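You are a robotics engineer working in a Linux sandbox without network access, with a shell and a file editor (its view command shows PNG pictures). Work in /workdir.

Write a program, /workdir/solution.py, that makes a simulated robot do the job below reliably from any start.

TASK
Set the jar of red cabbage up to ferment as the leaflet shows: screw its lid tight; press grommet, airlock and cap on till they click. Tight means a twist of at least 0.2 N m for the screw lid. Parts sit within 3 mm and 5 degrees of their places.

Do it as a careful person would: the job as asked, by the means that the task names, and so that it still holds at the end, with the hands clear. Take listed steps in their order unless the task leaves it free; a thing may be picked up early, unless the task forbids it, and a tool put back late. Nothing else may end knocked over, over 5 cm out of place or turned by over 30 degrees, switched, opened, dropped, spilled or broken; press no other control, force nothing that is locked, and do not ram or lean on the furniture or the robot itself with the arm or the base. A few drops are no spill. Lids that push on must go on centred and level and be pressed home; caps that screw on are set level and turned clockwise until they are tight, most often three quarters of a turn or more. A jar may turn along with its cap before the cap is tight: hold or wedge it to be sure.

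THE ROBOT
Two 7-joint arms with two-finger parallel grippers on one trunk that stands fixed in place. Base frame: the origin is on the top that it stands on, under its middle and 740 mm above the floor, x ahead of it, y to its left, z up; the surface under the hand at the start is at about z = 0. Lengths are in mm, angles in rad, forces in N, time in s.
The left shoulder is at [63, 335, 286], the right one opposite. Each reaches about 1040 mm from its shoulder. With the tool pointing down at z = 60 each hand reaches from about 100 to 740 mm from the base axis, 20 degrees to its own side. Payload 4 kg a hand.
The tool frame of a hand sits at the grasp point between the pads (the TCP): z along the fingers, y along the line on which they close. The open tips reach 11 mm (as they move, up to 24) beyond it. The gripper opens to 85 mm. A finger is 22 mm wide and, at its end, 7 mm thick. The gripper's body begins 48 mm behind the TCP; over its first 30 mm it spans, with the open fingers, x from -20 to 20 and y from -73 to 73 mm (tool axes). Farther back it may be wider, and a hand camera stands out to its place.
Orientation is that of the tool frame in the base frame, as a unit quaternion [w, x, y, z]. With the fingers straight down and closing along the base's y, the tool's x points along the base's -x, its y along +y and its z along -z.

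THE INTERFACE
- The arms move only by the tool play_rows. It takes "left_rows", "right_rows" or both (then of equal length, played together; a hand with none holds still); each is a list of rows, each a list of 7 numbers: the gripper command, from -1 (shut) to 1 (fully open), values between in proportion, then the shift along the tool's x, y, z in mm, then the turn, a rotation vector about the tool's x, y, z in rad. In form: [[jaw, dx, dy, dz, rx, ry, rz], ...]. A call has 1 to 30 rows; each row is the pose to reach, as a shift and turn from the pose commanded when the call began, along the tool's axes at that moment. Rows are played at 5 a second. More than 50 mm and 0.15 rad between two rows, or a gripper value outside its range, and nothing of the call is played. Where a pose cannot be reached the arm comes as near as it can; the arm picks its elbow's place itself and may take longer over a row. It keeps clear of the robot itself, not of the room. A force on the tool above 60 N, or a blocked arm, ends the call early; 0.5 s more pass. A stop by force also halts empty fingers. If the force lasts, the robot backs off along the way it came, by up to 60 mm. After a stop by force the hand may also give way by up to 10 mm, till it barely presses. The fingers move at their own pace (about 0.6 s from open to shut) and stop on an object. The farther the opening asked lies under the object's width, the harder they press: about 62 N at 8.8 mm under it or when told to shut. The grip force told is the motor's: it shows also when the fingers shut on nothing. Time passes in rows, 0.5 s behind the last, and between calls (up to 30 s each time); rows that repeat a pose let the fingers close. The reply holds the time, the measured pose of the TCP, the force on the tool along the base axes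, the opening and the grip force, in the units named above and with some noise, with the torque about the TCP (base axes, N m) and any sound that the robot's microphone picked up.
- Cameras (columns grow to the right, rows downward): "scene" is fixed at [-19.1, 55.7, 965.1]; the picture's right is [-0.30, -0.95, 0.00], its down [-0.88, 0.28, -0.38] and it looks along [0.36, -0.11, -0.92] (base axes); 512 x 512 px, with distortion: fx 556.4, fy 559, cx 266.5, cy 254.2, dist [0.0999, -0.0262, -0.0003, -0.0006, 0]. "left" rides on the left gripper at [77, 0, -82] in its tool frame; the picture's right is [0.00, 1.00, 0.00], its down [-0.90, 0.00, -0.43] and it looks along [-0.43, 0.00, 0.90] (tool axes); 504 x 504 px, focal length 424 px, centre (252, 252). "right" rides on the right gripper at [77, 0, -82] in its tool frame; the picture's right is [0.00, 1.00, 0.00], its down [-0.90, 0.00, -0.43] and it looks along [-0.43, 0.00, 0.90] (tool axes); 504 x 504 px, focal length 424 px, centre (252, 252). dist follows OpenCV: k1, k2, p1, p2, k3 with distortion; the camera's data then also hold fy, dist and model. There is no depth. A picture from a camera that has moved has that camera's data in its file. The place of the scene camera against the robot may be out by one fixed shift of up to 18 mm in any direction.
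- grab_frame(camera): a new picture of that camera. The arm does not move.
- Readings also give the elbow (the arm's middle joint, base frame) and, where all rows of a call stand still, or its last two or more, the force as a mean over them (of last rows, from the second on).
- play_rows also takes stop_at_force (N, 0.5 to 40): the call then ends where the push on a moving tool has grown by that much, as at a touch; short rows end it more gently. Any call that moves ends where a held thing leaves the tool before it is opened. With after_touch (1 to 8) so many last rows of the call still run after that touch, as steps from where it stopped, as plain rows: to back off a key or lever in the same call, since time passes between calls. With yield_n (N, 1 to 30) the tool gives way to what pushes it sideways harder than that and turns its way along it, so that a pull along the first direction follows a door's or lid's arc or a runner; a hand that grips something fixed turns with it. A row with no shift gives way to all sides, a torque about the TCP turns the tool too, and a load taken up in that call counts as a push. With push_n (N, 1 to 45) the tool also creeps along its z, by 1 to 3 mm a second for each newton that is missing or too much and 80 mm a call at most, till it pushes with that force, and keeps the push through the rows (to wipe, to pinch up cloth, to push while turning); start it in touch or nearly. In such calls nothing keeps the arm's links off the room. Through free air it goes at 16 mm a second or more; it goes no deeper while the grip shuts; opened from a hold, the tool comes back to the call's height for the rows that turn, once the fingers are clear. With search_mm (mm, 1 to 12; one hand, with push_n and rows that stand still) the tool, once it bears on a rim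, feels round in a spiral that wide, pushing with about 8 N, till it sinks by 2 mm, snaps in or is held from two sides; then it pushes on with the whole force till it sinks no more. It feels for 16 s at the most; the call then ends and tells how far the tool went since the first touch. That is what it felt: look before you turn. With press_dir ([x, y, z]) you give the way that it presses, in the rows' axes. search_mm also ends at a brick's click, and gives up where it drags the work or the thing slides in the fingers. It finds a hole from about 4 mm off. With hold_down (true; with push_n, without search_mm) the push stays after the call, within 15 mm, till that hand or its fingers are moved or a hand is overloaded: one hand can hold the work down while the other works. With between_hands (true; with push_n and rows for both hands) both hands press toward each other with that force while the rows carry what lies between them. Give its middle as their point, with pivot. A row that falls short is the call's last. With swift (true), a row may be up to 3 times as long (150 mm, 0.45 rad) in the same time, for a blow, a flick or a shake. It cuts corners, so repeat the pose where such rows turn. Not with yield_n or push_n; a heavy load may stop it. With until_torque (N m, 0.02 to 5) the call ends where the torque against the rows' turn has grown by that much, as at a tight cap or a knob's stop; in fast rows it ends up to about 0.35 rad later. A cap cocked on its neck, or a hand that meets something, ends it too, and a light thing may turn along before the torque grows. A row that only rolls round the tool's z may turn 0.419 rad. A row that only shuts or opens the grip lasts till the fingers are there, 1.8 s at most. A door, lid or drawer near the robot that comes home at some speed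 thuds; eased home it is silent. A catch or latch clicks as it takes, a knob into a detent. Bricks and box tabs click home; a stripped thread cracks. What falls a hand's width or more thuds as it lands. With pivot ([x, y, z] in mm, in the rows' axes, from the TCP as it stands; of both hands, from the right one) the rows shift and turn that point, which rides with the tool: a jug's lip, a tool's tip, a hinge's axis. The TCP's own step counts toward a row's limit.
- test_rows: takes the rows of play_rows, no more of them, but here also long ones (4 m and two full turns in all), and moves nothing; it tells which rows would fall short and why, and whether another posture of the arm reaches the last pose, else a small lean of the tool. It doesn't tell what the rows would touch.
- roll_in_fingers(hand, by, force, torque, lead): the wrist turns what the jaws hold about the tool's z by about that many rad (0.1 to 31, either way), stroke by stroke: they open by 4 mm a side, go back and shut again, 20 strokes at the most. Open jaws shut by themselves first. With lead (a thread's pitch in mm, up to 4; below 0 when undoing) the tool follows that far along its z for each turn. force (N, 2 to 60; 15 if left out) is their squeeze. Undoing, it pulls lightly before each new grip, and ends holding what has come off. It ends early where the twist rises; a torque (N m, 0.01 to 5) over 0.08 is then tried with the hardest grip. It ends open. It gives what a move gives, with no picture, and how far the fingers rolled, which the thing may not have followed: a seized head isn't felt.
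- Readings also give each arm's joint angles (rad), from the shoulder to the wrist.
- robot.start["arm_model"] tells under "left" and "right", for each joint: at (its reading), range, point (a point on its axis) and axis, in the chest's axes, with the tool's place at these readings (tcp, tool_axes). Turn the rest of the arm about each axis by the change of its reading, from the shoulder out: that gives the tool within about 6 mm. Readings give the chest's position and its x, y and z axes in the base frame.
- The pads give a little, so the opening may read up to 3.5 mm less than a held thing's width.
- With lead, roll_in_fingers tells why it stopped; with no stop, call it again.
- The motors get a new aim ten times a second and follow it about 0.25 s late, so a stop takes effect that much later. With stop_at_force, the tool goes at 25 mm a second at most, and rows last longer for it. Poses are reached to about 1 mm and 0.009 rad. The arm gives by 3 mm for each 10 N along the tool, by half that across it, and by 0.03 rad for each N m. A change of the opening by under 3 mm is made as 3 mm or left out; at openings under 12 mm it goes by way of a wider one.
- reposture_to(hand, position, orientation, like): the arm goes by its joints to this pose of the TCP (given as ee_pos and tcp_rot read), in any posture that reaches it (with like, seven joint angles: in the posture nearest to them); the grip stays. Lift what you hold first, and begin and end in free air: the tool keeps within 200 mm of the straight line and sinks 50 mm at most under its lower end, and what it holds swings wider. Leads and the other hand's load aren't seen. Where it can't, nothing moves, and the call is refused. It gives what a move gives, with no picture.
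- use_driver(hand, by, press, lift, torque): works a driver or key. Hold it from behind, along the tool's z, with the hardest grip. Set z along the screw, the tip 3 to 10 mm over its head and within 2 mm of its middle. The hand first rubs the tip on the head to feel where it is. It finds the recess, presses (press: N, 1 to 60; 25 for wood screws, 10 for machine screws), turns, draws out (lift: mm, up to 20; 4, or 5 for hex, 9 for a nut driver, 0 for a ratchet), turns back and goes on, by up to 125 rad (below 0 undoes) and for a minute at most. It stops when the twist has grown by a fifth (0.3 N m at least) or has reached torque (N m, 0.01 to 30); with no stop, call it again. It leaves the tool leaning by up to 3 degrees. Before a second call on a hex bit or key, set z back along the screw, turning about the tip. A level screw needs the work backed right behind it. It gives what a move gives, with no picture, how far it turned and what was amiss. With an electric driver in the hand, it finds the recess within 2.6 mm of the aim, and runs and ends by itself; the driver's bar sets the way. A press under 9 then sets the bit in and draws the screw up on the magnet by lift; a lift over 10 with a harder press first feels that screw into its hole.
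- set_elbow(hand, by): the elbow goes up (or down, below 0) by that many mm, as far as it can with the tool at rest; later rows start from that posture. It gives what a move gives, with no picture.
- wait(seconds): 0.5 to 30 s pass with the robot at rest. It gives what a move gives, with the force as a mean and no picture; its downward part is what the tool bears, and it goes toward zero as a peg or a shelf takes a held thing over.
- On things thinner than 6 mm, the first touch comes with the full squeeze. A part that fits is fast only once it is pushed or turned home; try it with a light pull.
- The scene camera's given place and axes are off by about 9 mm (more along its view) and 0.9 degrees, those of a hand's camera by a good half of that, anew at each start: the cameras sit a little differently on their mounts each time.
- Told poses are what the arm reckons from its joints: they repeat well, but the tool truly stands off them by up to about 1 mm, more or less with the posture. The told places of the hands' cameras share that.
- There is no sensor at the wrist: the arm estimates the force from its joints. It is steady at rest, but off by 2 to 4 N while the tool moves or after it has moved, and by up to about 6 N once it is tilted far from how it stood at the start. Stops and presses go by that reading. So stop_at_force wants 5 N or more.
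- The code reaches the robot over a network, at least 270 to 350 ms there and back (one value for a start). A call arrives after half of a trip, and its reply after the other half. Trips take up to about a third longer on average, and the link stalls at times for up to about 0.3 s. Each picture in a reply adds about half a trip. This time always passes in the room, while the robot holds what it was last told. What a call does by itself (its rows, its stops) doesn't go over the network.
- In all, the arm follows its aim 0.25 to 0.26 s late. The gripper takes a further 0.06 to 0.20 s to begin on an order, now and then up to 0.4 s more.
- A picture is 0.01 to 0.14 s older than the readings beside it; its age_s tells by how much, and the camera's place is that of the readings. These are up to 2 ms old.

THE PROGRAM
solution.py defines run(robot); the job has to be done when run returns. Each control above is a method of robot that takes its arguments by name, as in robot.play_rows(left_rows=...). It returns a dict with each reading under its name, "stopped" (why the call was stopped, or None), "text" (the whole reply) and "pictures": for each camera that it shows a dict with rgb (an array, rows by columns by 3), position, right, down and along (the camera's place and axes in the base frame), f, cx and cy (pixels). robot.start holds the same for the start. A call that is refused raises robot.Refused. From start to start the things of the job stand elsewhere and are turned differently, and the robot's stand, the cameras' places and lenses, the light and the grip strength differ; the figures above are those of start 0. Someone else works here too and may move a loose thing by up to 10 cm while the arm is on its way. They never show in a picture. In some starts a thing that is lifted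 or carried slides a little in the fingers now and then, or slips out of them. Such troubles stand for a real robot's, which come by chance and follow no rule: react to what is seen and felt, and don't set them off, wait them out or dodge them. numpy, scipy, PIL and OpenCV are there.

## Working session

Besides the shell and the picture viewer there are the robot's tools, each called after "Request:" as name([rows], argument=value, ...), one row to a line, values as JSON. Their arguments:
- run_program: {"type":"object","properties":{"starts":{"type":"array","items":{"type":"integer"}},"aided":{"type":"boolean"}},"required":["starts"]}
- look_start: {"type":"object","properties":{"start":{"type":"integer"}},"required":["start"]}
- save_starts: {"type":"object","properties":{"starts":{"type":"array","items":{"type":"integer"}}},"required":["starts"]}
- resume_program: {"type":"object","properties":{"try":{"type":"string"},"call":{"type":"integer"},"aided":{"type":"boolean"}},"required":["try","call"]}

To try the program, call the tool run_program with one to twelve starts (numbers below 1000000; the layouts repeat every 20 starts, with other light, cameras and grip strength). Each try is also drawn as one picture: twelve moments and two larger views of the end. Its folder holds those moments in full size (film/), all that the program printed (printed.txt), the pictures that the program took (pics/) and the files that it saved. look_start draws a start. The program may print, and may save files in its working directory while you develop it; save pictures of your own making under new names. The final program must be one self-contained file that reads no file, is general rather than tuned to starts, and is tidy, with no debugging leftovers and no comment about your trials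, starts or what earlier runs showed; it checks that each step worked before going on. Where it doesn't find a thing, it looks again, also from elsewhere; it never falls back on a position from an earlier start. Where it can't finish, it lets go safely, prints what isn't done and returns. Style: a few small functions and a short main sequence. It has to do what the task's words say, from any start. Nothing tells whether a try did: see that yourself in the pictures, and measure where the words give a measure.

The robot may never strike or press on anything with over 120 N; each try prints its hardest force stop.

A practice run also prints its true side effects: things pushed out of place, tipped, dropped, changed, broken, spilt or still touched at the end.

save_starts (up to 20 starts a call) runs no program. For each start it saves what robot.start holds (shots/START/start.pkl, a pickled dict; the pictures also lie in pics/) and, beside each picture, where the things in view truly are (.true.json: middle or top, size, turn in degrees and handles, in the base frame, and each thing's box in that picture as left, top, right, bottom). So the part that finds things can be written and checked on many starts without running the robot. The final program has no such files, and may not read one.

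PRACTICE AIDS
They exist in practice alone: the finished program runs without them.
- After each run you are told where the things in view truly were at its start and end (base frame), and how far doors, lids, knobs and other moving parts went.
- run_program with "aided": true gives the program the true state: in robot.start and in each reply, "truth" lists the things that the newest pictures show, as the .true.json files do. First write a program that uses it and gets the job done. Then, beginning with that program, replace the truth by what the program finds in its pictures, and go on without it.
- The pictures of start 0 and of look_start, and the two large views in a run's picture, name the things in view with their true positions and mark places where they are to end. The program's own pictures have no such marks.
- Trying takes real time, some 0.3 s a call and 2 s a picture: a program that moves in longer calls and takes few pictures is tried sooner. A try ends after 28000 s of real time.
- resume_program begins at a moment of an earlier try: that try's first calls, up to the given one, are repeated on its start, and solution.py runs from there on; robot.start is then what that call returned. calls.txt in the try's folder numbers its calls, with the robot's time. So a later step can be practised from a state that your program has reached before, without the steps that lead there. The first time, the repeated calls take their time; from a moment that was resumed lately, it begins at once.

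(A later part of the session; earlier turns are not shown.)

View /workdir/tmp/m.png

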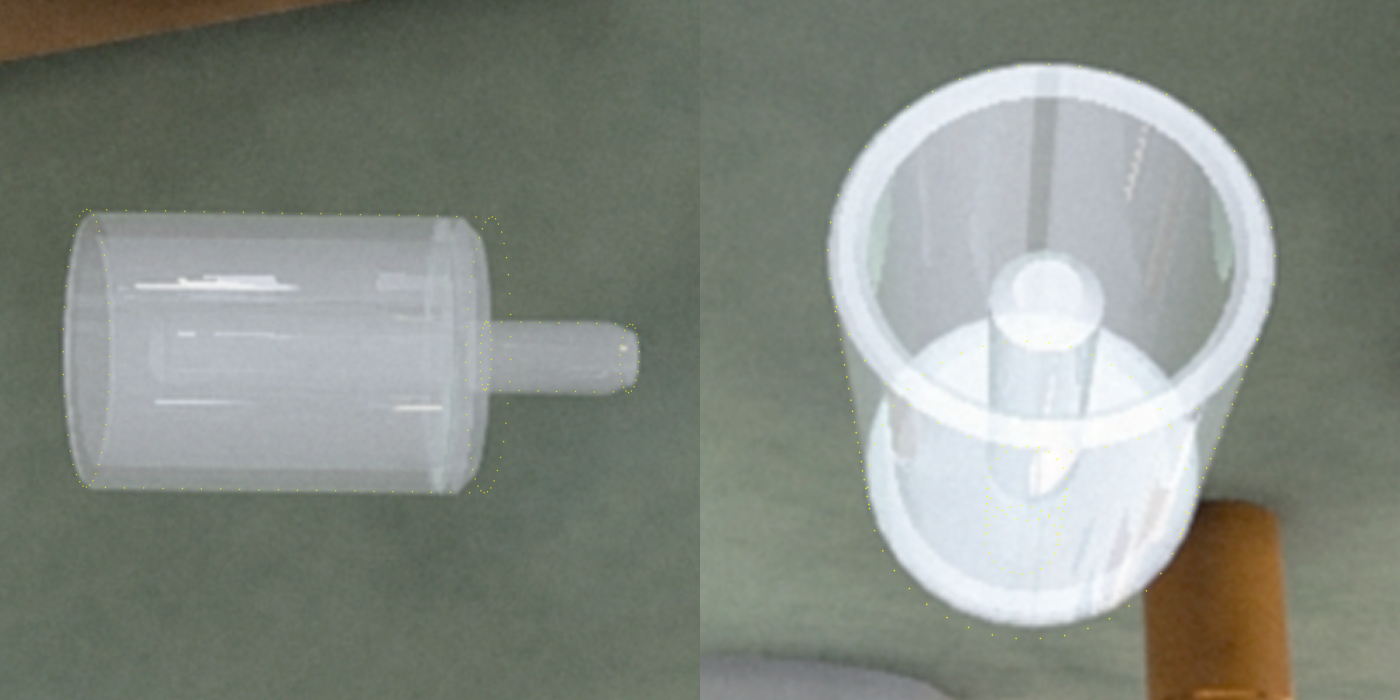

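```bash
cd /workdir && ls && cat src/a_geom.py && cat src/b_vision.py
```

```text
dev
pics
runs
shots
solution.py
src
start0
tmp
"""Set a jar of red cabbage up to ferment: grid, weight, ring, lid, grommet, airlock, float, cap.

Lengths are in mm, angles in rad and forces in N. A pose is a 4 x 4 matrix, in the base frame
unless said otherwise. A part's own z is its axis, pointing up as it sits on the jar.
"""
import copy
from dataclasses import dataclass

import cv2
import numpy as np
from scipy.spatial.transform import Rotation

UP = np.array([0.0, 0.0, 1.0])
inverse = np.linalg.inv
length = np.linalg.norm


class Trouble(Exception):
    """A step did not work out."""


# ---------------------------------------------------------------- geometry

def pose(x=0.0, y=0.0, z=0.0, rx=0.0, ry=0.0, rz=0.0):
    """A shift and a rotation vector as a pose."""
    matrix = np.eye(4)
    matrix[:3, :3] = Rotation.from_rotvec([rx, ry, rz]).as_matrix()
    matrix[:3, 3] = x, y, z
    return matrix


def step_of(matrix):
    """A pose as a shift and a rotation vector."""
    return np.r_[matrix[:3, 3], Rotation.from_matrix(matrix[:3, :3]).as_rotvec()]


def apply(matrix, points):
    return points @ matrix[:3, :3].T + matrix[:3, 3]


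def azimuth(vector):
    return np.arctan2(vector[1], vector[0])


def pointing(place, yaw, lean=0.0):
    """Tool pose: fingers down, camera towards yaw; lean tips the wrist away from the camera's side."""
    return pose(*place, rz=yaw) @ pose(ry=-lean) @ pose(rx=np.pi)


def fingertip(opening):
    """How far the fingertips reach beyond the TCP."""
    return 0.92 * np.sqrt(57.15 ** 2 - (opening / 2 - 4.9) ** 2) - 28.6


class Solid:
    """A box about a pose's origin, or with two half sizes a cylinder about its z."""

    def __init__(self, where, *half):
        self.into, self.half = inverse(where), np.array(half, float)

    def distance(self, points):
        """Signed distance of points from the surface."""
        local = np.abs(apply(self.into, points))
        if len(self.half) == 2:
            local = np.stack([np.hypot(local[..., 0], local[..., 1]), local[..., 2]], -1)
        gap = local - self.half
        return length(np.maximum(gap, 0), axis=-1) + np.minimum(gap.max(-1), 0)

    def blocks(self, points, eye):
        """Whether it lies between each point and the eye."""
        start = apply(self.into, points)
        ray = apply(self.into, eye) - start + 1e-9
        middles, spans = -start / ray, (self.half[[0, -2, -1]] - 0.3) / np.abs(ray)
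        if len(self.half) == 2:
            rate = np.sum(ray[..., :2] ** 2, -1, keepdims=True)
            middles[..., :2] = -np.sum((start * ray)[..., :2], -1, keepdims=True) / rate
            room = (self.half[0] - 0.3) ** 2 - np.sum((start + middles * ray)[..., :2] ** 2, -1, keepdims=True)
            spans[..., :2] = np.sqrt(np.maximum(room, 0) / rate)
        return np.maximum((middles - spans).max(-1), 0) < np.minimum((middles + spans).min(-1), 1)


# ---------------------------------------------------------------- shapes

@dataclass(frozen=True)
class Round:
    """Cylinders (radius, from z, to z) on one axis; one of no height is just a rim."""
    cylinders: tuple
    clear: bool = False
    bulk: tuple = ()
    hollow: float = -1.0

    def solids(self, where):
        return [Solid(where @ pose(z=(low + high) / 2), radius, (high - low) / 2)
                for radius, low, high in self.bulk or self.cylinders if high > low]

    def outline(self, eye):
        """Points on the edges that face the eye, and the edges' directions."""
        points, tangents = [], []
        for radius, low, high in self.cylinders:
            angles = np.linspace(0, 2 * np.pi, int(16 + 1.5 * radius), endpoint=False)
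            out = np.column_stack([np.cos(angles), np.sin(angles), 0 * angles])
            for z, open_face in {low: eye[2] < low, high: eye[2] > high}.items():
                seen = out[(out @ eye > radius) | open_face | self.clear]
                points.append(radius * seen + z * UP)
                tangents.append(np.cross(UP, seen))
            if length(eye[:2]) > radius:
                heights = np.arange(low + 2, high - 1, 2.5)[:, None] * UP
                for angle in azimuth(eye) + np.array([-1, 1]) * np.arccos(radius / length(eye[:2])):
                    points.append(heights + radius * np.array([np.cos(angle), np.sin(angle), 0]))
                    tangents.append(0 * heights + UP)
        return np.vstack(points), np.vstack(tangents)


@dataclass(frozen=True)
class Edged:
    """Straight edges, each given by its two ends, and boxes (middle, turn, half sizes)."""
    edges: list
    boxes: tuple = ()
    clear: bool = False
    hollow: float = -1.0

    def solids(self, where):
        return [Solid(where @ pose(*middle, *turned), *half) for middle, turned, half in self.boxes]

    def outline(self, eye):
        starts, ends = np.array(self.edges, float).transpose(1, 0, 2)
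        shares = np.linspace(0.1, 0.9, 16)[:, None, None]
        tangents = (ends - starts) / length(ends - starts, axis=1, keepdims=True)
        return (starts + shares * (ends - starts)).reshape(-1, 3), np.tile(tangents, (16, 1))


def rectangle(near, far, half_width):
    """The four edges of a rectangle from a near (x, z) to a far one."""
    corners = [(x, side * half_width, z) for (x, z), side in ((near, -1), (near, 1), (far, 1), (far, -1))]
    return list(zip(corners, corners[1:] + corners[:1]))


PADS = Edged([tuple((x, side * y, z) for x, y, z in edge) for side in (-1, 1) for edge in (
    ((-10.8, 42.6, 7.5), (-10.8, 42.6, -21.7)), ((-7.8, 42.6, 10.5), (7.8, 42.6, 10.5)),
    ((10.8, 44.2, 8.5), (10.8, 44.2, -26.7)), ((10.8, 49.35, 8.5), (10.8, 49.35, -26.7)),
    ((10.8, 44.2, 7.55), (10.8, 49.35, 7.55)), ((10.8, 44.2, -26.7), (10.8, 49.35, -26.7)))])


def finger_solids(tool, opening):
    tip = fingertip(opening)
    return [Solid(tool @ pose(0, side * (opening / 2 + thick / 2), tip - behind), wide, thick / 2, long)
            for side in (-1, 1) for wide, thick, behind, long in ((11.5, 8, 18.5, 19), (8, 15, 30, 18), (12, 26, 55, 20))]


# ---------------------------------------------------------------- vision

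def edge_field(image):
    """At each pixel, cos and sin of twice the edge's direction, scaled to about 1 on a clean edge."""
    dx, dy = (np.atleast_3d(cv2.Sobel(image, cv2.CV_32F, *order, scale=0.125)) for order in ((1, 0), (0, 1)))
    xx, yy, xy = (dx * dx).sum(2), (dy * dy).sum(2), (dx * dy).sum(2)
    around = cv2.GaussianBlur(xx + yy, (0, 0), 2.0)
    return np.dstack([xx - yy, 2 * xy]) / (2 * around + 1.5e-3)[..., None]


class View:
    """A picture of a hand's camera, with the place it was taken from."""

    def __init__(self, arm, picture):
        self.arm, self.opening = arm, arm.width
        self.told = np.eye(4)
        self.told[:3] = np.column_stack([picture[key] for key in ("right", "down", "along", "position")])
        self.told_mount = inverse(arm.pose) @ self.told
        self.focal, self.centre = picture["f"], np.array([picture["cx"], picture["cy"]])
        self.shades = cv2.GaussianBlur(np.log(np.float32(picture["rgb"]) + 16), (0, 0), 0.7)
        self.edges = edge_field(self.shades)

    @property
    def tool(self):
        return self.told @ inverse(self.arm.told_mount)

    @property
    def camera(self):
        return self.tool @ self.arm.mount

    def project(self, points):
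        local = apply(inverse(self.camera), points)
        return self.centre + self.focal * local[..., :2] / np.maximum(local[..., 2:], 1.0)

    def sees(self, points, solids):
        """Which points are in the picture and not behind a solid."""
        pixels = self.project(points)
        seen = np.all((pixels > 3) & (pixels < np.array(self.shades.shape[1::-1]) - 4), axis=-1)
        for solid in solids:
            seen[seen] = ~solid.blocks(points[seen], self.camera[:3, 3])
        return seen


def trace(shape, where, view, hiders):
    """The shape's visible outline in a view: pixels, edge directions and how the pixels follow the pose."""
    points, tangents = shape.outline(apply(inverse(where), view.camera[:3, 3]))
    solids = hiders(view) + ([] if shape.clear else shape.solids(where))
    seen = view.sees(apply(where, points), solids)
    points, tangents = points[seen], tangents[seen]
    pixels = view.project(apply(where, points))
    along = view.project(apply(where, points + 0.1 * tangents)) - pixels
    angle = 2 * np.arctan2(along[:, 0], -along[:, 1])
    slopes = [view.project(apply(where @ pose(*nudge), points)) - pixels for nudge in 1e-4 * np.eye(6)]
    return pixels, np.column_stack([np.cos(angle), np.sin(angle)]), np.array(slopes) * 1e4


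def fit(shape, where, spread, views, hiders, rounds=12):
    """Move a shape, within about spread along and round its own axes, till its outline lies on edges.

    Gives its pose and the share of the outline that is borne out.
    """
    dice, spread = np.random.default_rng(0), np.array(spread, float)
    mean, scatter = np.zeros(6), np.diag(spread)
    for count in range(rounds):
        if count % 3 == 0:
            origin, traces = mean, [trace(shape, where @ pose(*mean), view, hiders) for view in views]
        total = sum(len(pixels) for pixels, _, _ in traces)
        if total < 20:
            return where, 0.0
        offsets = dice.normal(size=(1500 if count < 2 else 300, 6)) @ scatter
        scores = np.zeros(len(offsets))
        for view, (pixels, directions, slopes) in zip(views, traces):
            if len(pixels):
                moves = np.tensordot(offsets, slopes, 1)
                blur = float(np.clip(0.15 * moves.std(), 0.01, 3.0))
                spots = np.float32(pixels + moves + np.tensordot(mean - origin, slopes, 1))
                found = cv2.remap(cv2.GaussianBlur(view.edges, (0, 0), blur), spots, None, cv2.INTER_LINEAR)
                scores += np.einsum("kni,ni->k", found, directions) * np.hypot(1, blur) / (total + 15)
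        stray = np.sum(((mean + offsets) / (spread + 1e-9)) ** 2, axis=1)
        best = offsets[np.argsort(0.002 * stray - scores)[:20]]
        mean = mean + best.mean(0)
        scatter = np.linalg.qr(np.vstack([(best - best.mean(0)) / np.sqrt(20), 0.3 * scatter]))[1]
    return where @ pose(*mean), float(scores.max())


def calibrate(arm, views):
    """Find where the camera really sits on the hand, from the open fingers' pads in its pictures."""
    arm.mount = arm.told_mount = views[0].told_mount @ pose(
        *np.mean([step_of(inverse(views[0].told_mount) @ view.told_mount) for view in views], 0))
    still = copy.copy(views[0])
    still.edges = np.median([view.edges for view in views], 0)
    pads, score = fit(PADS, still.tool, (4, 4, 6, 0.005, 0.005, 0.005), [still], lambda view: [], rounds=21)
    arm.mount = inverse(pads) @ still.camera
    return score


MAP_STEP = 3.0


def lattice(x_from, x_to, y_to):
    x, y = np.meshgrid(np.arange(x_from, x_to, MAP_STEP), np.arange(-y_to, y_to, MAP_STEP))
    return np.dstack([x, y, 0 * x])


MAP = lattice(-60, 660, 540)


def level_map(views, colour, height, hiders):
    """A measure of colour drawn on a level plane and averaged over the views, and where it is known."""
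    total, count = np.zeros((2, *MAP.shape[:2]), np.float32)
    for view in views:
        seen = view.sees(MAP[::2, ::2] + height * UP, hiders(view)).repeat(2, 0).repeat(2, 1)
        pixels = np.float32(view.project(MAP + height * UP))
        total += seen * cv2.remap(colour(view.shades), pixels, None, cv2.INTER_LINEAR, None, cv2.BORDER_REPLICATE)
        count += seen
    return total / np.maximum(count, 1), np.float32(count > 0)


def likely_poses(thing, attitudes, views, hiders, count=6):
    """Poses at which the thing's plan stands out best in its colour, each with the contrast."""
    height = apply(attitudes[0], thing.face * UP)[2] - 0.5
    colour, known = level_map(views, thing.colour, height, hiders)
    patch, contrasts = lattice(-228, 229, 228) + height * UP, []
    for attitude in attitudes:
        away = thing.shape.solids(attitude)[0].distance(patch)
        away = np.maximum(away, thing.shape.hollow - length(patch[..., :2], axis=-1))
        means = []
        for zone in (away < 0.5, (away > 3) & (away < 12)):
            shown, total = (cv2.filter2D(layer, -1, np.float32(zone / zone.sum()), borderType=cv2.BORDER_CONSTANT)
                            for layer in (known, colour))
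            means.append(np.where(shown > 0.5, total / np.maximum(shown, 0.5), np.nan))
        contrasts.append(np.nan_to_num(means[0] - means[1], nan=-1.0))
    contrast, poses = np.max(contrasts, 0), []
    for _ in range(count):
        cell = np.unravel_index(contrast.argmax(), contrast.shape)
        poses.append((pose(*MAP[cell]) @ attitudes[np.argmax([layer[cell] for layer in contrasts])], contrast[cell]))
        contrast[length(MAP - MAP[cell], axis=-1) < 30] = -1
    return poses
```

```bash
cd /workdir && cat src/d_things.py && cat src/c_arm.py
```

```text
# ---------------------------------------------------------------- the things

def tinted(red, blue, within):
    """Likeness to a hue, given as the logs of red and of blue over green."""
    return lambda shades: np.maximum(0, 1 - np.hypot(shades[..., 0] - shades[..., 1] - red,
                                                     shades[..., 2] - shades[..., 1] - blue) / within)


def white(shades):
    """How much paler than its surroundings."""
    level = np.uint8(45 * shades.min(2))
    return np.clip((np.float32(level) - cv2.medianBlur(level, 121)) / 12, 0, 1)


def black(shades):
    return tinted(0.03, -0.03, 0.35)(shades) * np.clip((4.9 - shades.max(2)) / 0.8, 0, 1)


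def not_green(shades):
    return 4 * np.clip(shades[..., 0] - shades[..., 1], -0.25, 0.08)


def turned(attitude, yaws=np.arange(24) * np.pi / 12):
    return [pose(rz=yaw) @ attitude for yaw in yaws]


@dataclass(frozen=True, eq=False)
class Thing:
    name: str
    shape: object
    colour: object
    face: float                 # height, in its own frame, at which it is widest
    attitudes: tuple            # lists of the ways it may lie


@dataclass(frozen=True, eq=False)
class Part(Thing):
    width: float                # where it is gripped
    tips: float                 # height of the fingertips on it
    squeeze: float              # how far under its width the fingers are asked
    base: Thing                 # what it is centred on
    seat: float                 # its height over the table once home
    proud: float = 0.0          # how much higher it stands till it is pressed or screwed home


UPRIGHT = [pose()]
LEAFLET = Thing("leaflet", Edged(rectangle((0, 0), (134, 265), 210),
                                 tuple(((67 + 0.892 * half, 0, 132.5 - 0.451 * half), (0, 0.468, 0), (half, 210, 148.5))
                                       for half in (10, 70))),
                not_green, 2, (turned(pose(), np.linspace(-0.3, 0.3, 13)),))
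REST = Thing("drying rest", Edged(rectangle((-160, 8), (30, 8), 45) + rectangle((-20, 34), (20, 34), 45), (
    ((-65, 0, 4), (0, 0, 0), (95, 45, 4)), ((0, 0, 17), (0, 0, 0), (20, 45, 17)),
    ((-111, 22, 8), (0, 0, 0), (46, 4, 8)), ((-111, -22, 8), (0, 0, 0), (46, 4, 8)))),
    tinted(0.33, -0.33, 0.45), 8, (turned(pose()),))
JAR = Thing("jar", Round(((57.7, 86, 86), (55.5, 83.5, 83.5), (39, 106, 106), (36.2, 103, 103),
                          (38.8, 132.5, 132.5), (33.8, 138.7, 138.7), (31.2, 139, 139)), clear=True,
                         bulk=((58, 0, 88), (50, 88, 98), (40, 98, 140))),
            tinted(0.4, 0.2, 0.5), 85, (UPRIGHT,))
GRID = Part("press grid", Round(((29, 0, 3.8), (23.7, 3.8, 3.8), (6, 3.8, 28), (3.7, 31, 31)), hollow=23),
            white, 3.8, (UPRIGHT,), width=12, tips=12, squeeze=4, base=JAR, seat=105)
WEIGHT = Part("weight", Round(((27.8, 0, 11), (11.7, 11, 25), (6.5, 25, 25))),
              tinted(-0.35, 0.38, 0.4), 11, (UPRIGHT,), width=24, tips=14.5, squeeze=4, base=GRID, seat=109)
RING = Part("sealing ring", Round(((38.3, 0, 6.4), (33.9, 6.4, 6.4)), hollow=33),
            tinted(0.78, -0.25, 0.45), 6.4, ([pose(z=16)], UPRIGHT), width=5, tips=2, squeeze=5, base=JAR, seat=134)
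LID = Part("screw lid", Round(((42.5, 0, 24), (20, 24, 44), (8.2, 44, 44))),
           tinted(-0.52, -0.35, 0.35), 24, (UPRIGHT,), width=40, tips=28, squeeze=10, base=JAR, seat=120, proud=6)
GROMMET = Part("grommet", Round(((12.8, 7, 18), (5, 18, 18))),
               black, 18, ([pose(z=27)],), width=26, tips=9.5, squeeze=6, base=LID, seat=157, proud=2)
CUP = Part("airlock cup", Round(((18, 19, 71), (4.5, 0, 19)), clear=True),
           white, 45, (turned(pose(z=18, ry=np.pi / 2)),), width=36, tips=60, squeeze=4, base=GROMMET,
           seat=157, proud=2)
FLOAT = Part("float", Round(((11, 0, 34),)),
             tinted(0.53, -0.85, 0.4), 30, (UPRIGHT,), width=22, tips=24, squeeze=4, base=CUP, seat=185)
CAP = Part("airlock cap", Round(((21.5, 0, 15),)),
           tinted(0.17, -1.1, 0.55), 15, (UPRIGHT,), width=43, tips=4, squeeze=4, base=CUP, seat=218, proud=2)
PARTS = (GRID, WEIGHT, RING, LID, GROMMET, CUP, FLOAT, CAP)

ROBOT_SOLIDS = [Solid(pose(z=42), 54, 43), Solid(pose(-5, 0, 56), 85, 28, 56),
                Solid(pose(-75, 0, 405, ry=-0.25), 20, 310),
                Solid(pose(60, 330, 170), 52, 170), Solid(pose(60, -330, 170), 52, 170)]


# ---------------------------------------------------------------- arms

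UPPER_ARM, FOREARM, WRIST_TO_TCP = 420.8, 314.4, 309.5
JOINT_LIMITS = np.array([3.05, 2.2, 3.05, 2.53, 3.05, 2.04, 3.05])
TRAVEL_HEIGHT = 340.0


class Arm:
    """One arm, its gripper and its camera."""

    def __init__(self, robot, side):
        self.robot, self.side = robot, side
        self.sign = 1 if side == "left" else -1
        self.shoulder = np.array([60.0, 330.0 * self.sign, 285.8])
        self.opening = 85.0
        self.mount_error = np.zeros(6)
        self.read(robot.start)

    def read(self, reply):
        self.pos, quat, self.force, self.torque, self.width, self.joints = (
            np.array(reply[f"{self.side}_{key}"], float) for key in
            ("ee_pos", "tcp_rot", "contact_force", "ft_torque", "gripper_width", "joint angles"))
        self.rot = Rotation.from_quat(np.roll(quat, -1)).as_matrix()
        return reply

    def posture(self, pos, rot):
        """Joint angles, elbow up, for a pose of the tool, and the least margin to a limit."""
        reach = pos - WRIST_TO_TCP * rot[:, 2] - self.shoulder
        bend = (reach @ reach - UPPER_ARM ** 2 - FOREARM ** 2) / (2 * UPPER_ARM * FOREARM)
        elbow = np.arccos(np.clip(bend, -1, 1))
        lift = np.arctan2(np.hypot(*reach[:2]), reach[2]) - np.arctan2(
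            FOREARM * np.sin(elbow), UPPER_ARM + FOREARM * np.cos(elbow))
        wrist = (turn(0, 0, azimuth(reach)) @ turn(0, lift + elbow, 0)).T @ rot @ turn(0, 0, np.pi)
        joints = np.array([-azimuth(reach), lift, 0, elbow, azimuth(wrist[:, 2]), np.arccos(wrist[2, 2]),
                           np.arctan2(wrist[2, 1], -wrist[2, 0])])
        joints[::2] *= self.sign
        return joints, min(np.min(JOINT_LIMITS - np.abs(joints)), elbow - 0.2)

    def play(self, steps, **options):
        """Play rows of a shift and a turn in the tool's axes, at the opening last asked."""
        rows = [[self.opening / 42.5 - 1, *map(float, step)] for step in steps]
        return self.read(self.robot.play_rows(**{f"{self.side}_rows": rows}, **options))

    def shift(self, by, pace=40.0, **options):
        """Go straight by a vector, at most pace mm a row."""
        step = np.r_[self.rot.T @ by, 0, 0, 0]
        count = int(np.clip(np.ceil(np.linalg.norm(by) / pace), 1, 28))
        return self.play([step * min(1, (i + 1) / count) for i in range(count + 1)], **options)

    def swing(self, pos, rot):
        """Go by the joints to a pose in free air."""
        quat = np.roll(Rotation.from_matrix(rot).as_quat(), 1)
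        self.read(self.robot.reposture_to(hand=self.side, position=pos.tolist(), orientation=quat.tolist(),
                                          like=self.posture(pos, rot)[0].tolist()))

    def outward(self, pos, by=0.0):
        """Fingers down, with the camera on the side away from the shoulder and then turned on."""
        return pointing(azimuth(pos - self.shoulder) + by)

    def park(self):
        self.shift(UP * max(0.0, TRAVEL_HEIGHT - self.pos[2]))
        place = np.array([280.0, 600.0 * self.sign, 380.0])
        self.swing(place, self.outward(place))

    def look(self):
        return View(self, self.robot.grab_frame(camera=self.side)["pictures"][self.side])
```

```bash
cd /workdir && cat dev/vt.py dev/data.py dev/sheet.py tmp/t9.py dev/s1.py dev/lib0.py
```

```text
import sys,time; sys.path.insert(0,'/workdir/dev')
from data import *; from sheet import *
for f in ('a_geom','b_vision','d_things'): exec(open(f'/workdir/src/{f}.py').read())
np.set_printoptions(suppress=True,precision=2,linewidth=160)
NOM=np.eye(4); a=np.arcsin(0.4305); NOM[:3]=np.column_stack([[0,1,0],[-np.cos(a),0,-np.sin(a)],[-np.sin(a),0,np.cos(a)],[77,0,-81.5]])
class FakeArm:
    def __init__(s): s.told_mount=NOM.copy(); s.mount=NOM.copy()
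def views_of(P,arms=None):
    arms=arms or {'left':FakeArm(),'right':FakeArm()}; V=[]
    for p in P:
        A=arms[p['side']]; A.width=float(p['w']); A.pose=np.eye(4); A.pose[:3,:3]=p['R']; A.pose[:3,3]=p['p']
        v=View(A,p); v.rgb=p['rgb']; v.truth=tdict(p['truth']) if p.get('truth') else {}; V.append(v)
    return V,arms
def draw(view,items,crop=None,k=3,gamma=0.7):
    im=(255*(view.rgb/255)**gamma).astype(np.uint8); im=cv2.resize(im,None,fx=k,fy=k,interpolation=cv2.INTER_CUBIC); allp=[]
    for shape,where,hid in items:
        px=trace(shape,where,view,hid)[0]; allp.append(px)
        for q in px: cv2.circle(im,tuple(np.round((q+0.5)*k-0.5).astype(int)),1,(255,0,255) if k<5 else (255,255,0),-1)
    allp=np.vstack(allp)
    if crop and len(allp):
        c=(allp.min(0)+allp.max(0))/2*k; h=int((allp.max(0)-allp.min(0)).max()/2*k*crop)+10
        im=cv2.getRectSubPix(im,(2*h,2*h),(float(c[0]),float(c[1])))
    return im
fing=lambda v: finger_solids(v.tool,v.opening)
none=lambda v: []
from scipy.optimize import least_squares
def peaks(field,px,dirs,r):
    """sub-pixel offset (along normal) of best edge within r px; returns normals, offsets, strength"""
    ang=np.arctan2(dirs[:,1],dirs[:,0])/2; n=np.column_stack([np.cos(ang),np.sin(ang)]); t=np.arange(-r-1,r+1.01,0.25)
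    S=np.einsum('kni,ni->kn',cv2.remap(field,np.float32(px+t[:,None,None]*n),None,cv2.INTER_CUBIC),dirs)
    S=cv2.GaussianBlur(S,(1,7),0,sigmaY=1.5)
    k=(S*np.exp(-0.5*(t/(r*1.0))**2)[:,None])[4:-4].argmax(0)+4; i=np.arange(len(k))
    w=np.clip(np.array([S[k+d,i]-0.5*S[k,i] for d in range(-4,5)]),0,None)+1e-9
    off=t[k]+0.25*(w*np.arange(-4,5)[:,None]).sum(0)/w.sum(0)
    return n,off,S[k,i]
import copy
def pads(g=(42.6,44.2,49.35,10.5,-26.7,10.8,10.8,7.55)):
    yi,y1,yo,tip,base,x,xf,tip2=g
    E=[]
    for s in (-1,1):
        E+=[((-xf,s*yi,tip-3),(-xf,s*yi,base+5)),((-x+3,s*yi,tip),(x-3,s*yi,tip)),((x,s*y1,tip2),(x,s*yo,tip2)),((x,s*y1,tip-2),(x,s*y1,base)),((x,s*yo,tip-2),(x,s*yo,base)),((x,s*y1,base),(x,s*yo,base))]
    return Edged(E)
def calib(U,shape=None):
    A=U[0].arm; A.mount=NOM.copy(); v=copy.copy(U[0]); v.edges=np.median([u.edges for u in U if u.opening>84],0)
    T,sc=fit(shape or pads(),v.tool,[3.5,3.5,5,.005,.005,.005],[v],none,rounds=20); A.mount=inverse(T)@v.camera
    return sc
def load(P):
    V,arms=views_of(P)
    for a in arms.values():
        U=[u for u in V if u.arm is a]
        if U: a.sc=calib(U)
    return V,arms
def refine_dims(make,x0,items,free_pose=(0,1),rs=(4,3,2,1.5),hid=fing):
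    """items: list of (views, pose). fits dims + pose params"""
    x=np.array(x0,float); poses=[p for _,p in items]; k=len(free_pose)
    for r in rs:
        obs=[]
        for j,(vs,_) in enumerate(items):
            for v in vs:
                sh=make(x); px,d,sl=trace(sh,poses[j],v,hid)
                if len(px)<10: continue
                eye=apply(inverse(poses[j]),v.camera[:3,3]); pts,_=sh.outline(eye)
                seen=v.sees(apply(poses[j],pts),hid(v)+([] if sh.clear else sh.solids(poses[j]))); pts=pts[seen]
                n,off,s=peaks(v.edges,px,d,r); J=np.zeros((len(px),len(x)+k*len(items)))
                for i in range(len(x)):
                    x2=x.copy(); x2[i]+=1e-4; p2=make(x2).outline(eye)[0]
                    if len(p2)!=len(seen): x2[i]-=2e-4; p2=make(x2).outline(eye)[0]
                    if len(p2)==len(seen): J[:,i]=((v.project(apply(poses[j],p2[seen]))-px)*n).sum(1)/(x2[i]-x[i])
                for i,f in enumerate(free_pose): J[:,len(x)+k*j+i]=(sl[f]*n).sum(1)
                w=np.clip(s,0,1)*(s>0.2); obs.append((J*w[:,None],off*w))
        J=np.vstack([o[0] for o in obs]); b=np.hstack([o[1] for o in obs])
        o=least_squares(lambda d:np.r_[J@d-b,0.3*d],np.zeros(J.shape[1]),loss='soft_l1',f_scale=0.4).x
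        x=x+o[:len(x)]
        for j in range(len(items)):
            e=np.zeros(6); e[list(free_pose)]=o[len(x)+k*j:len(x)+k*j+k]; poses[j]=poses[j]@pose(*e)
    return x,poses

TN={'leaflet':'leaflet','drying rest':'drying rest','jar':'jar of red cabbage','press grid':'press grid','weight':'stoneware weight','sealing ring':'sealing ring','screw lid':'screw lid','grommet':'grommet','airlock cup':'airlock cup','float':'float','airlock cap':'airlock cap'}
MID={'leaflet':(96.5,0,133),'drying rest':(-65,0,17),'jar':(0,0,70),'press grid':(0,0,15.5),'weight':(0,0,12.5),'sealing ring':(0,0,3.2),'screw lid':(0,0,22),'grommet':(0,0,9),'airlock cup':(0,0,35.5),'float':(0,0,17),'airlock cap':(0,0,7.5)}
def err(thing,W,T): return apply(W,np.array(MID[thing.name],float))-T[TN[thing.name]]['centre'] if TN[thing.name] in T else np.full(3,np.nan)
import pickle,glob,json,numpy as np,os
from scipy.spatial.transform import Rotation as Rot
def tdict(t):
    if isinstance(t,dict): t=t.get('things',t)
    d={}
    for x in t:
        if 'centre' not in x: continue
        n=x['name']
        if n=='leaflet' and not(abs(x['centre'][1])<300 and x['centre'][0]<600): continue
        d[n]=x
    return d
def truth(s):
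    T={}
    for f in glob.glob(f'/workdir/shots/{s%20}/pics/*.true.json'): T.update(tdict(json.load(open(f))))
    return T
def shot(s):
    st=pickle.load(open(f'/workdir/shots/{s}/start.pkl','rb')); out=[]
    for a in ('left','right'):
        p=dict(st['pictures'][a]); p.update(side=a,p=np.array(st[a+'_ee_pos']),R=Rot.from_quat(np.roll(st[a+'_tcp_rot'],-1)).as_matrix(),w=85.2); out.append(p)
    return out
def old(s):
    out=[]
    for a in ('left','right'):
        for k in range(9):
            p=pickle.load(open(f'/workdir/runs/005_start{s}/{a}_{k}.pkl','rb')); p['side']=a; out.append(p)
    return out
import numpy as np, cv2
def sheet(ims,out,cols=4,size=400,labels=None):
    rows=(len(ims)+cols-1)//cols; M=np.zeros((rows*size,cols*size,3),np.uint8)
    for i,im in enumerate(ims):
        if im.ndim==2: im=np.dstack([im]*3)
        im=cv2.resize(np.ascontiguousarray(im),(size,size),interpolation=cv2.INTER_AREA if im.shape[0]>size else cv2.INTER_CUBIC)
        if labels: cv2.putText(im,str(labels[i]),(3,14),0,0.45,(255,255,0),1)
        M[i//cols*size:(i//cols+1)*size,i%cols*size:(i%cols+1)*size]=im
    cv2.imwrite(out,M[:,:,::-1])
exec(open('/workdir/dev/vt.py').read())
def detect(V,T,ims=None):
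    poses={}
    for th in (LEAFLET,JAR,REST)+PARTS:
        t0=time.time()
        others=ROBOT_SOLIDS+[s for k,W in poses.items() if k in (LEAFLET,JAR) for s in k.shape.solids(W)]
        hid=lambda v: fing(v)+others
        C=likely_poses(th,th.attitudes[0],V,hid); t1=time.time(); res=[]
        for W,con in C:
            flat=abs(W[2,2])<0.5
            sp=(0,5,5,.12,0,0) if flat else (6,6,0,0,0,0) if isinstance(th.shape,Round) else (5,5,0,0,0,0.06)
            res.append(fit(th.shape,W,sp,V,hid,rounds=9))
        b=int(np.argmax([r[1]*c[1] for r,c in zip(res,C)])); poses[th]=res[b][0]
        print('%-13s'%th.name,'err',err(th,poses[th],T),'best',b,np.array([r[1] for r in res]),np.array([c[1] for c in C]))
    return poses
if __name__=='__main__':
    for s,P in [(0,pickle.load(open('runs/018_start0/survey.pkl','rb'))),(9,[p for i,p in enumerate(old(9)) if i%9<6]),(19,[p for i,p in enumerate(old(19)) if i%9<6])]:
        V,arms=views_of(P)
        for a in arms.values(): print('calib',calibrate(a,[v for v in V if v.arm is a]),end=' ')
        print(); detect(V,truth(s))
import pickle
def run(robot):
    L, R = Arm(robot, 'left'), Arm(robot, 'right')
    out = []
    R.park()
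    for A in (L, R):
        A.shift(UP * max(0.0, TRAVEL_HEIGHT - A.pos[2]))
        p = np.array([290., 130. * A.sign, TRAVEL_HEIGHT])
        for by in np.linspace(-2.6, 2.6, 6):
            A.swing(p, A.outward(p, by))
            rep = robot.grab_frame(camera=A.side)
            pic = dict(rep['pictures'][A.side]); pic.update(side=A.side, p=A.pos, R=A.rot, w=A.width, truth=rep.get('truth'))
            out.append(pic)
            if np.linalg.norm(A.pos - p) > 2: print('off', A.side, A.pos, A.joints)
        if A is L: A.park()
    pickle.dump(out, open('survey.pkl', 'wb'))
    print(list(rep), list(pic))
import numpy as np, cv2, pickle, json
from scipy.spatial.transform import Rotation as Rot

def quat_R(q):
    return Rot.from_quat([q[1], q[2], q[3], q[0]]).as_matrix()
DOWN = np.diag([-1.0, 1.0, -1.0])
def Rz(a): return Rot.from_rotvec([0,0,a]).as_matrix()
def Ry(a): return Rot.from_rotvec([0,a,0]).as_matrix()
def Rx(a): return Rot.from_rotvec([a,0,0]).as_matrix()
def down(yaw=0.0, pitch=0.0):
    return Rz(yaw) @ Ry(-pitch) @ DOWN
CAM = np.array([77.,0,-82.]); CAMDIR=np.array([-0.431,0,0.9024])
def jaw(w): return float(np.clip(w/85*2-1,-1,1))

class Arm:
    def __init__(s, robot, side, sh):
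        s.r=robot; s.side=side; s.sh=sh; s.jaw=1.0
    def g(s,k): return s.sh['last'][s.side+'_'+k]
    @property
    def p(s): return np.array(s.g('ee_pos'),float)
    @property
    def R(s): return quat_R(s.g('tcp_rot'))
    @property
    def F(s): return np.array(s.g('contact_force'),float)
    def upd(s,rep):
        s.sh['last']={**s.sh['last'],**rep}
        return rep
    def play(s, rows, **kw):
        return s.upd(s.r.play_rows(**{s.side+'_rows':[[float(x) for x in r] for r in rows]}, **kw))
    def rows(s,p,R,step=45,rstep=0.14,n=None):
        d=s.R.T@(np.asarray(p,float)-s.p); rv=Rot.from_matrix(s.R.T@R).as_rotvec()
        n=n or max(1,int(np.ceil(max(np.linalg.norm(d)/step,np.linalg.norm(rv)/rstep))))
        return [[s.jaw,*(d*(i+1)/n),*(rv*(i+1)/n)] for i in range(n)]
    def move(s,p,R=None,step=45,rstep=0.14,hold=0,**kw):
        R=s.R if R is None else R
        while True:
            rows=s.rows(p,R,step,rstep)
            rows+= [rows[-1]]*hold
            rep=s.play(rows[:30],**kw)
            if len(rows)<=30 or rep['stopped']: break
        e=np.asarray(p)-s.p
        if not kw and (rep['stopped'] or np.linalg.norm(e)>3): print('move',s.side,np.round(p,1),'err',e.round(1),rep['stopped'])
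        return rep
    def grip(s,w,n=4):
        s.jaw=jaw(w)
        return s.play([[s.jaw,0,0,0,0,0,0]]*n)
    def look(s,cam=None):
        return s.upd(s.r.grab_frame(camera=cam or s.side))
    def view(s,target,dist,R):
        c=np.asarray(target,float)-R@CAMDIR*dist
        return c-R@CAM
def things(rep):
    t=rep['truth']
    if isinstance(t,dict): t=t.get('things',t)
    return {x['name']:x for x in t}

UPPER, FORE, HANDLEN = 420.8, 314.4, 309.5
def posture(sign, p, R):
    """Elbow-up joint angles (None if out of reach), elbow, wrist."""
    S=np.array([60.,330.*sign,285.8]); W=np.asarray(p,float)-HANDLEN*R[:,2]
    d=W-S; L=np.linalg.norm(d)
    c=(L*L-UPPER**2-FORE**2)/(2*UPPER*FORE)
    if abs(c)>1: return None
    q4=np.arccos(c); az=np.arctan2(d[1],d[0])
    q2=np.arctan2(np.hypot(d[0],d[1]),d[2])-np.arctan2(FORE*np.sin(q4),UPPER+FORE*c)
    a,b,g=Rot.from_matrix((Rz(az)@Ry(q2+q4)).T@R@Rz(np.pi)).as_euler('ZYZ')
    return np.array([-sign*az,q2,0,q4,sign*a,b,sign*g])
def R_quat(R):
    x,y,z,w=Rot.from_matrix(R).as_quat(); return [float(w),float(x),float(y),float(z)]
def swing(A,p,R):
    q=posture(1 if A.side=='left' else -1,p,R)
    t0=A.sh['last']['clock']
    try:
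        rep=A.upd(A.r.reposture_to(hand=A.side,position=[float(x) for x in p],orientation=R_quat(R),like=[float(x) for x in q]))
    except A.r.Refused as e:
        print('REFUSED',A.side,np.round(p),q.round(2),e); return None
    print('swing',A.side,np.round(p),'like',q.round(2),'got',A.g('joint angles'),'err',(A.p-p).round(1),'dt %.1f'%(rep['clock']-t0),rep['stopped'])
    return rep
def outward(A,p,turn=0.0):
    """Tool down with the camera on the side away from the arm's base, turned by turn."""
    az=np.arctan2(p[1]-(330 if A.side=='left' else -330),p[0]-60)
    return down(az+np.pi+turn)
def snap(A,name,cam=None):
    rep=A.look(cam); pic=dict(rep['pictures'][cam or A.side]); pic['truth']=rep.get('truth'); pic['p']=A.p; pic['R']=A.R; pic['w']=A.g('gripper_width')
    pickle.dump(pic,open(f'{name}.pkl','wb')); cv2.imwrite(f'{name}.png',pic['rgb'][:,:,::-1])
    return rep
def tipz(w): return 11+0.92*(np.sqrt(57.15**2-(37.6-(85-w)/2)**2)-43.04)
def say(A,tag,rep=None):
    l=A.sh['last']
    snd={k:v for k,v in (rep or {}).items() if k not in KNOWN and not k.startswith(('left','right','stopped'))}
    print(tag,'p',A.p,'F',A.F,'Tz',A.g('ft_torque')[2],'w',A.g('gripper_width'),'gf',A.g('grasp_force'),((rep or {}).get('stopped') or '')[:70],snd or '')
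KNOWN={'stopped','text','clock','chest position','chest axes','truth','pictures'}
def tr(A,*names,cam=None):
    T=things(A.look(cam))
    for n in names:
        for k,t in T.items():
            if n in k: print('   true',k,t['centre'],'yaw',t['yaw'],'tilt',t['tilt'],t['foot_top_z'])
    return T
def fine(A,p,R=None):
    R=A.R if R is None else R
    A.move(p,R,hold=1)
    for _ in range(2):
        if np.linalg.norm(A.p-p)<0.4: break
        A.move(p,R,hold=1)
def qswing(A,p,R):
    q=posture(1 if A.side=='left' else -1,p,R)
    return A.upd(A.r.reposture_to(hand=A.side,position=[float(x) for x in p],orientation=R_quat(R),like=[float(x) for x in q]))
def lower(A,dz,f=6,step=4):
    return A.move(A.p-[0,0,dz],A.R,step=step,stop_at_force=f)
PARK={'left':np.array([280,600,360.]),'right':np.array([280,-600,380.])}
def park(A):
    A.move([A.p[0],A.p[1],max(A.p[2],340)]); qswing(A,PARK[A.side],outward(A,PARK[A.side]))
def extra(rep): return [l for l in rep['text'].split('\n') if not l.startswith(('left','right','chest','clock'))]
def press(A,top=48,name=''):
    F0=A.F.copy()
    for i in range(16):
        F=A.F-F0
        d=np.array([0.25*F[0],0.25*F[1],-2.2]); d=A.R.T@d
        rep=A.play([[A.jaw,*(d*k),0,0,0] for k in (0.5,1,1)])
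        print(name,A.p,(A.F-F0).round(1),rep.get('heard',''))
        if rep.get('heard') or A.F[2]-F0[2]>top: break
    A.play([[A.jaw,*(A.R.T@[0,0,a]),0,0,0] for a in (8,16,24,40,60)])
```

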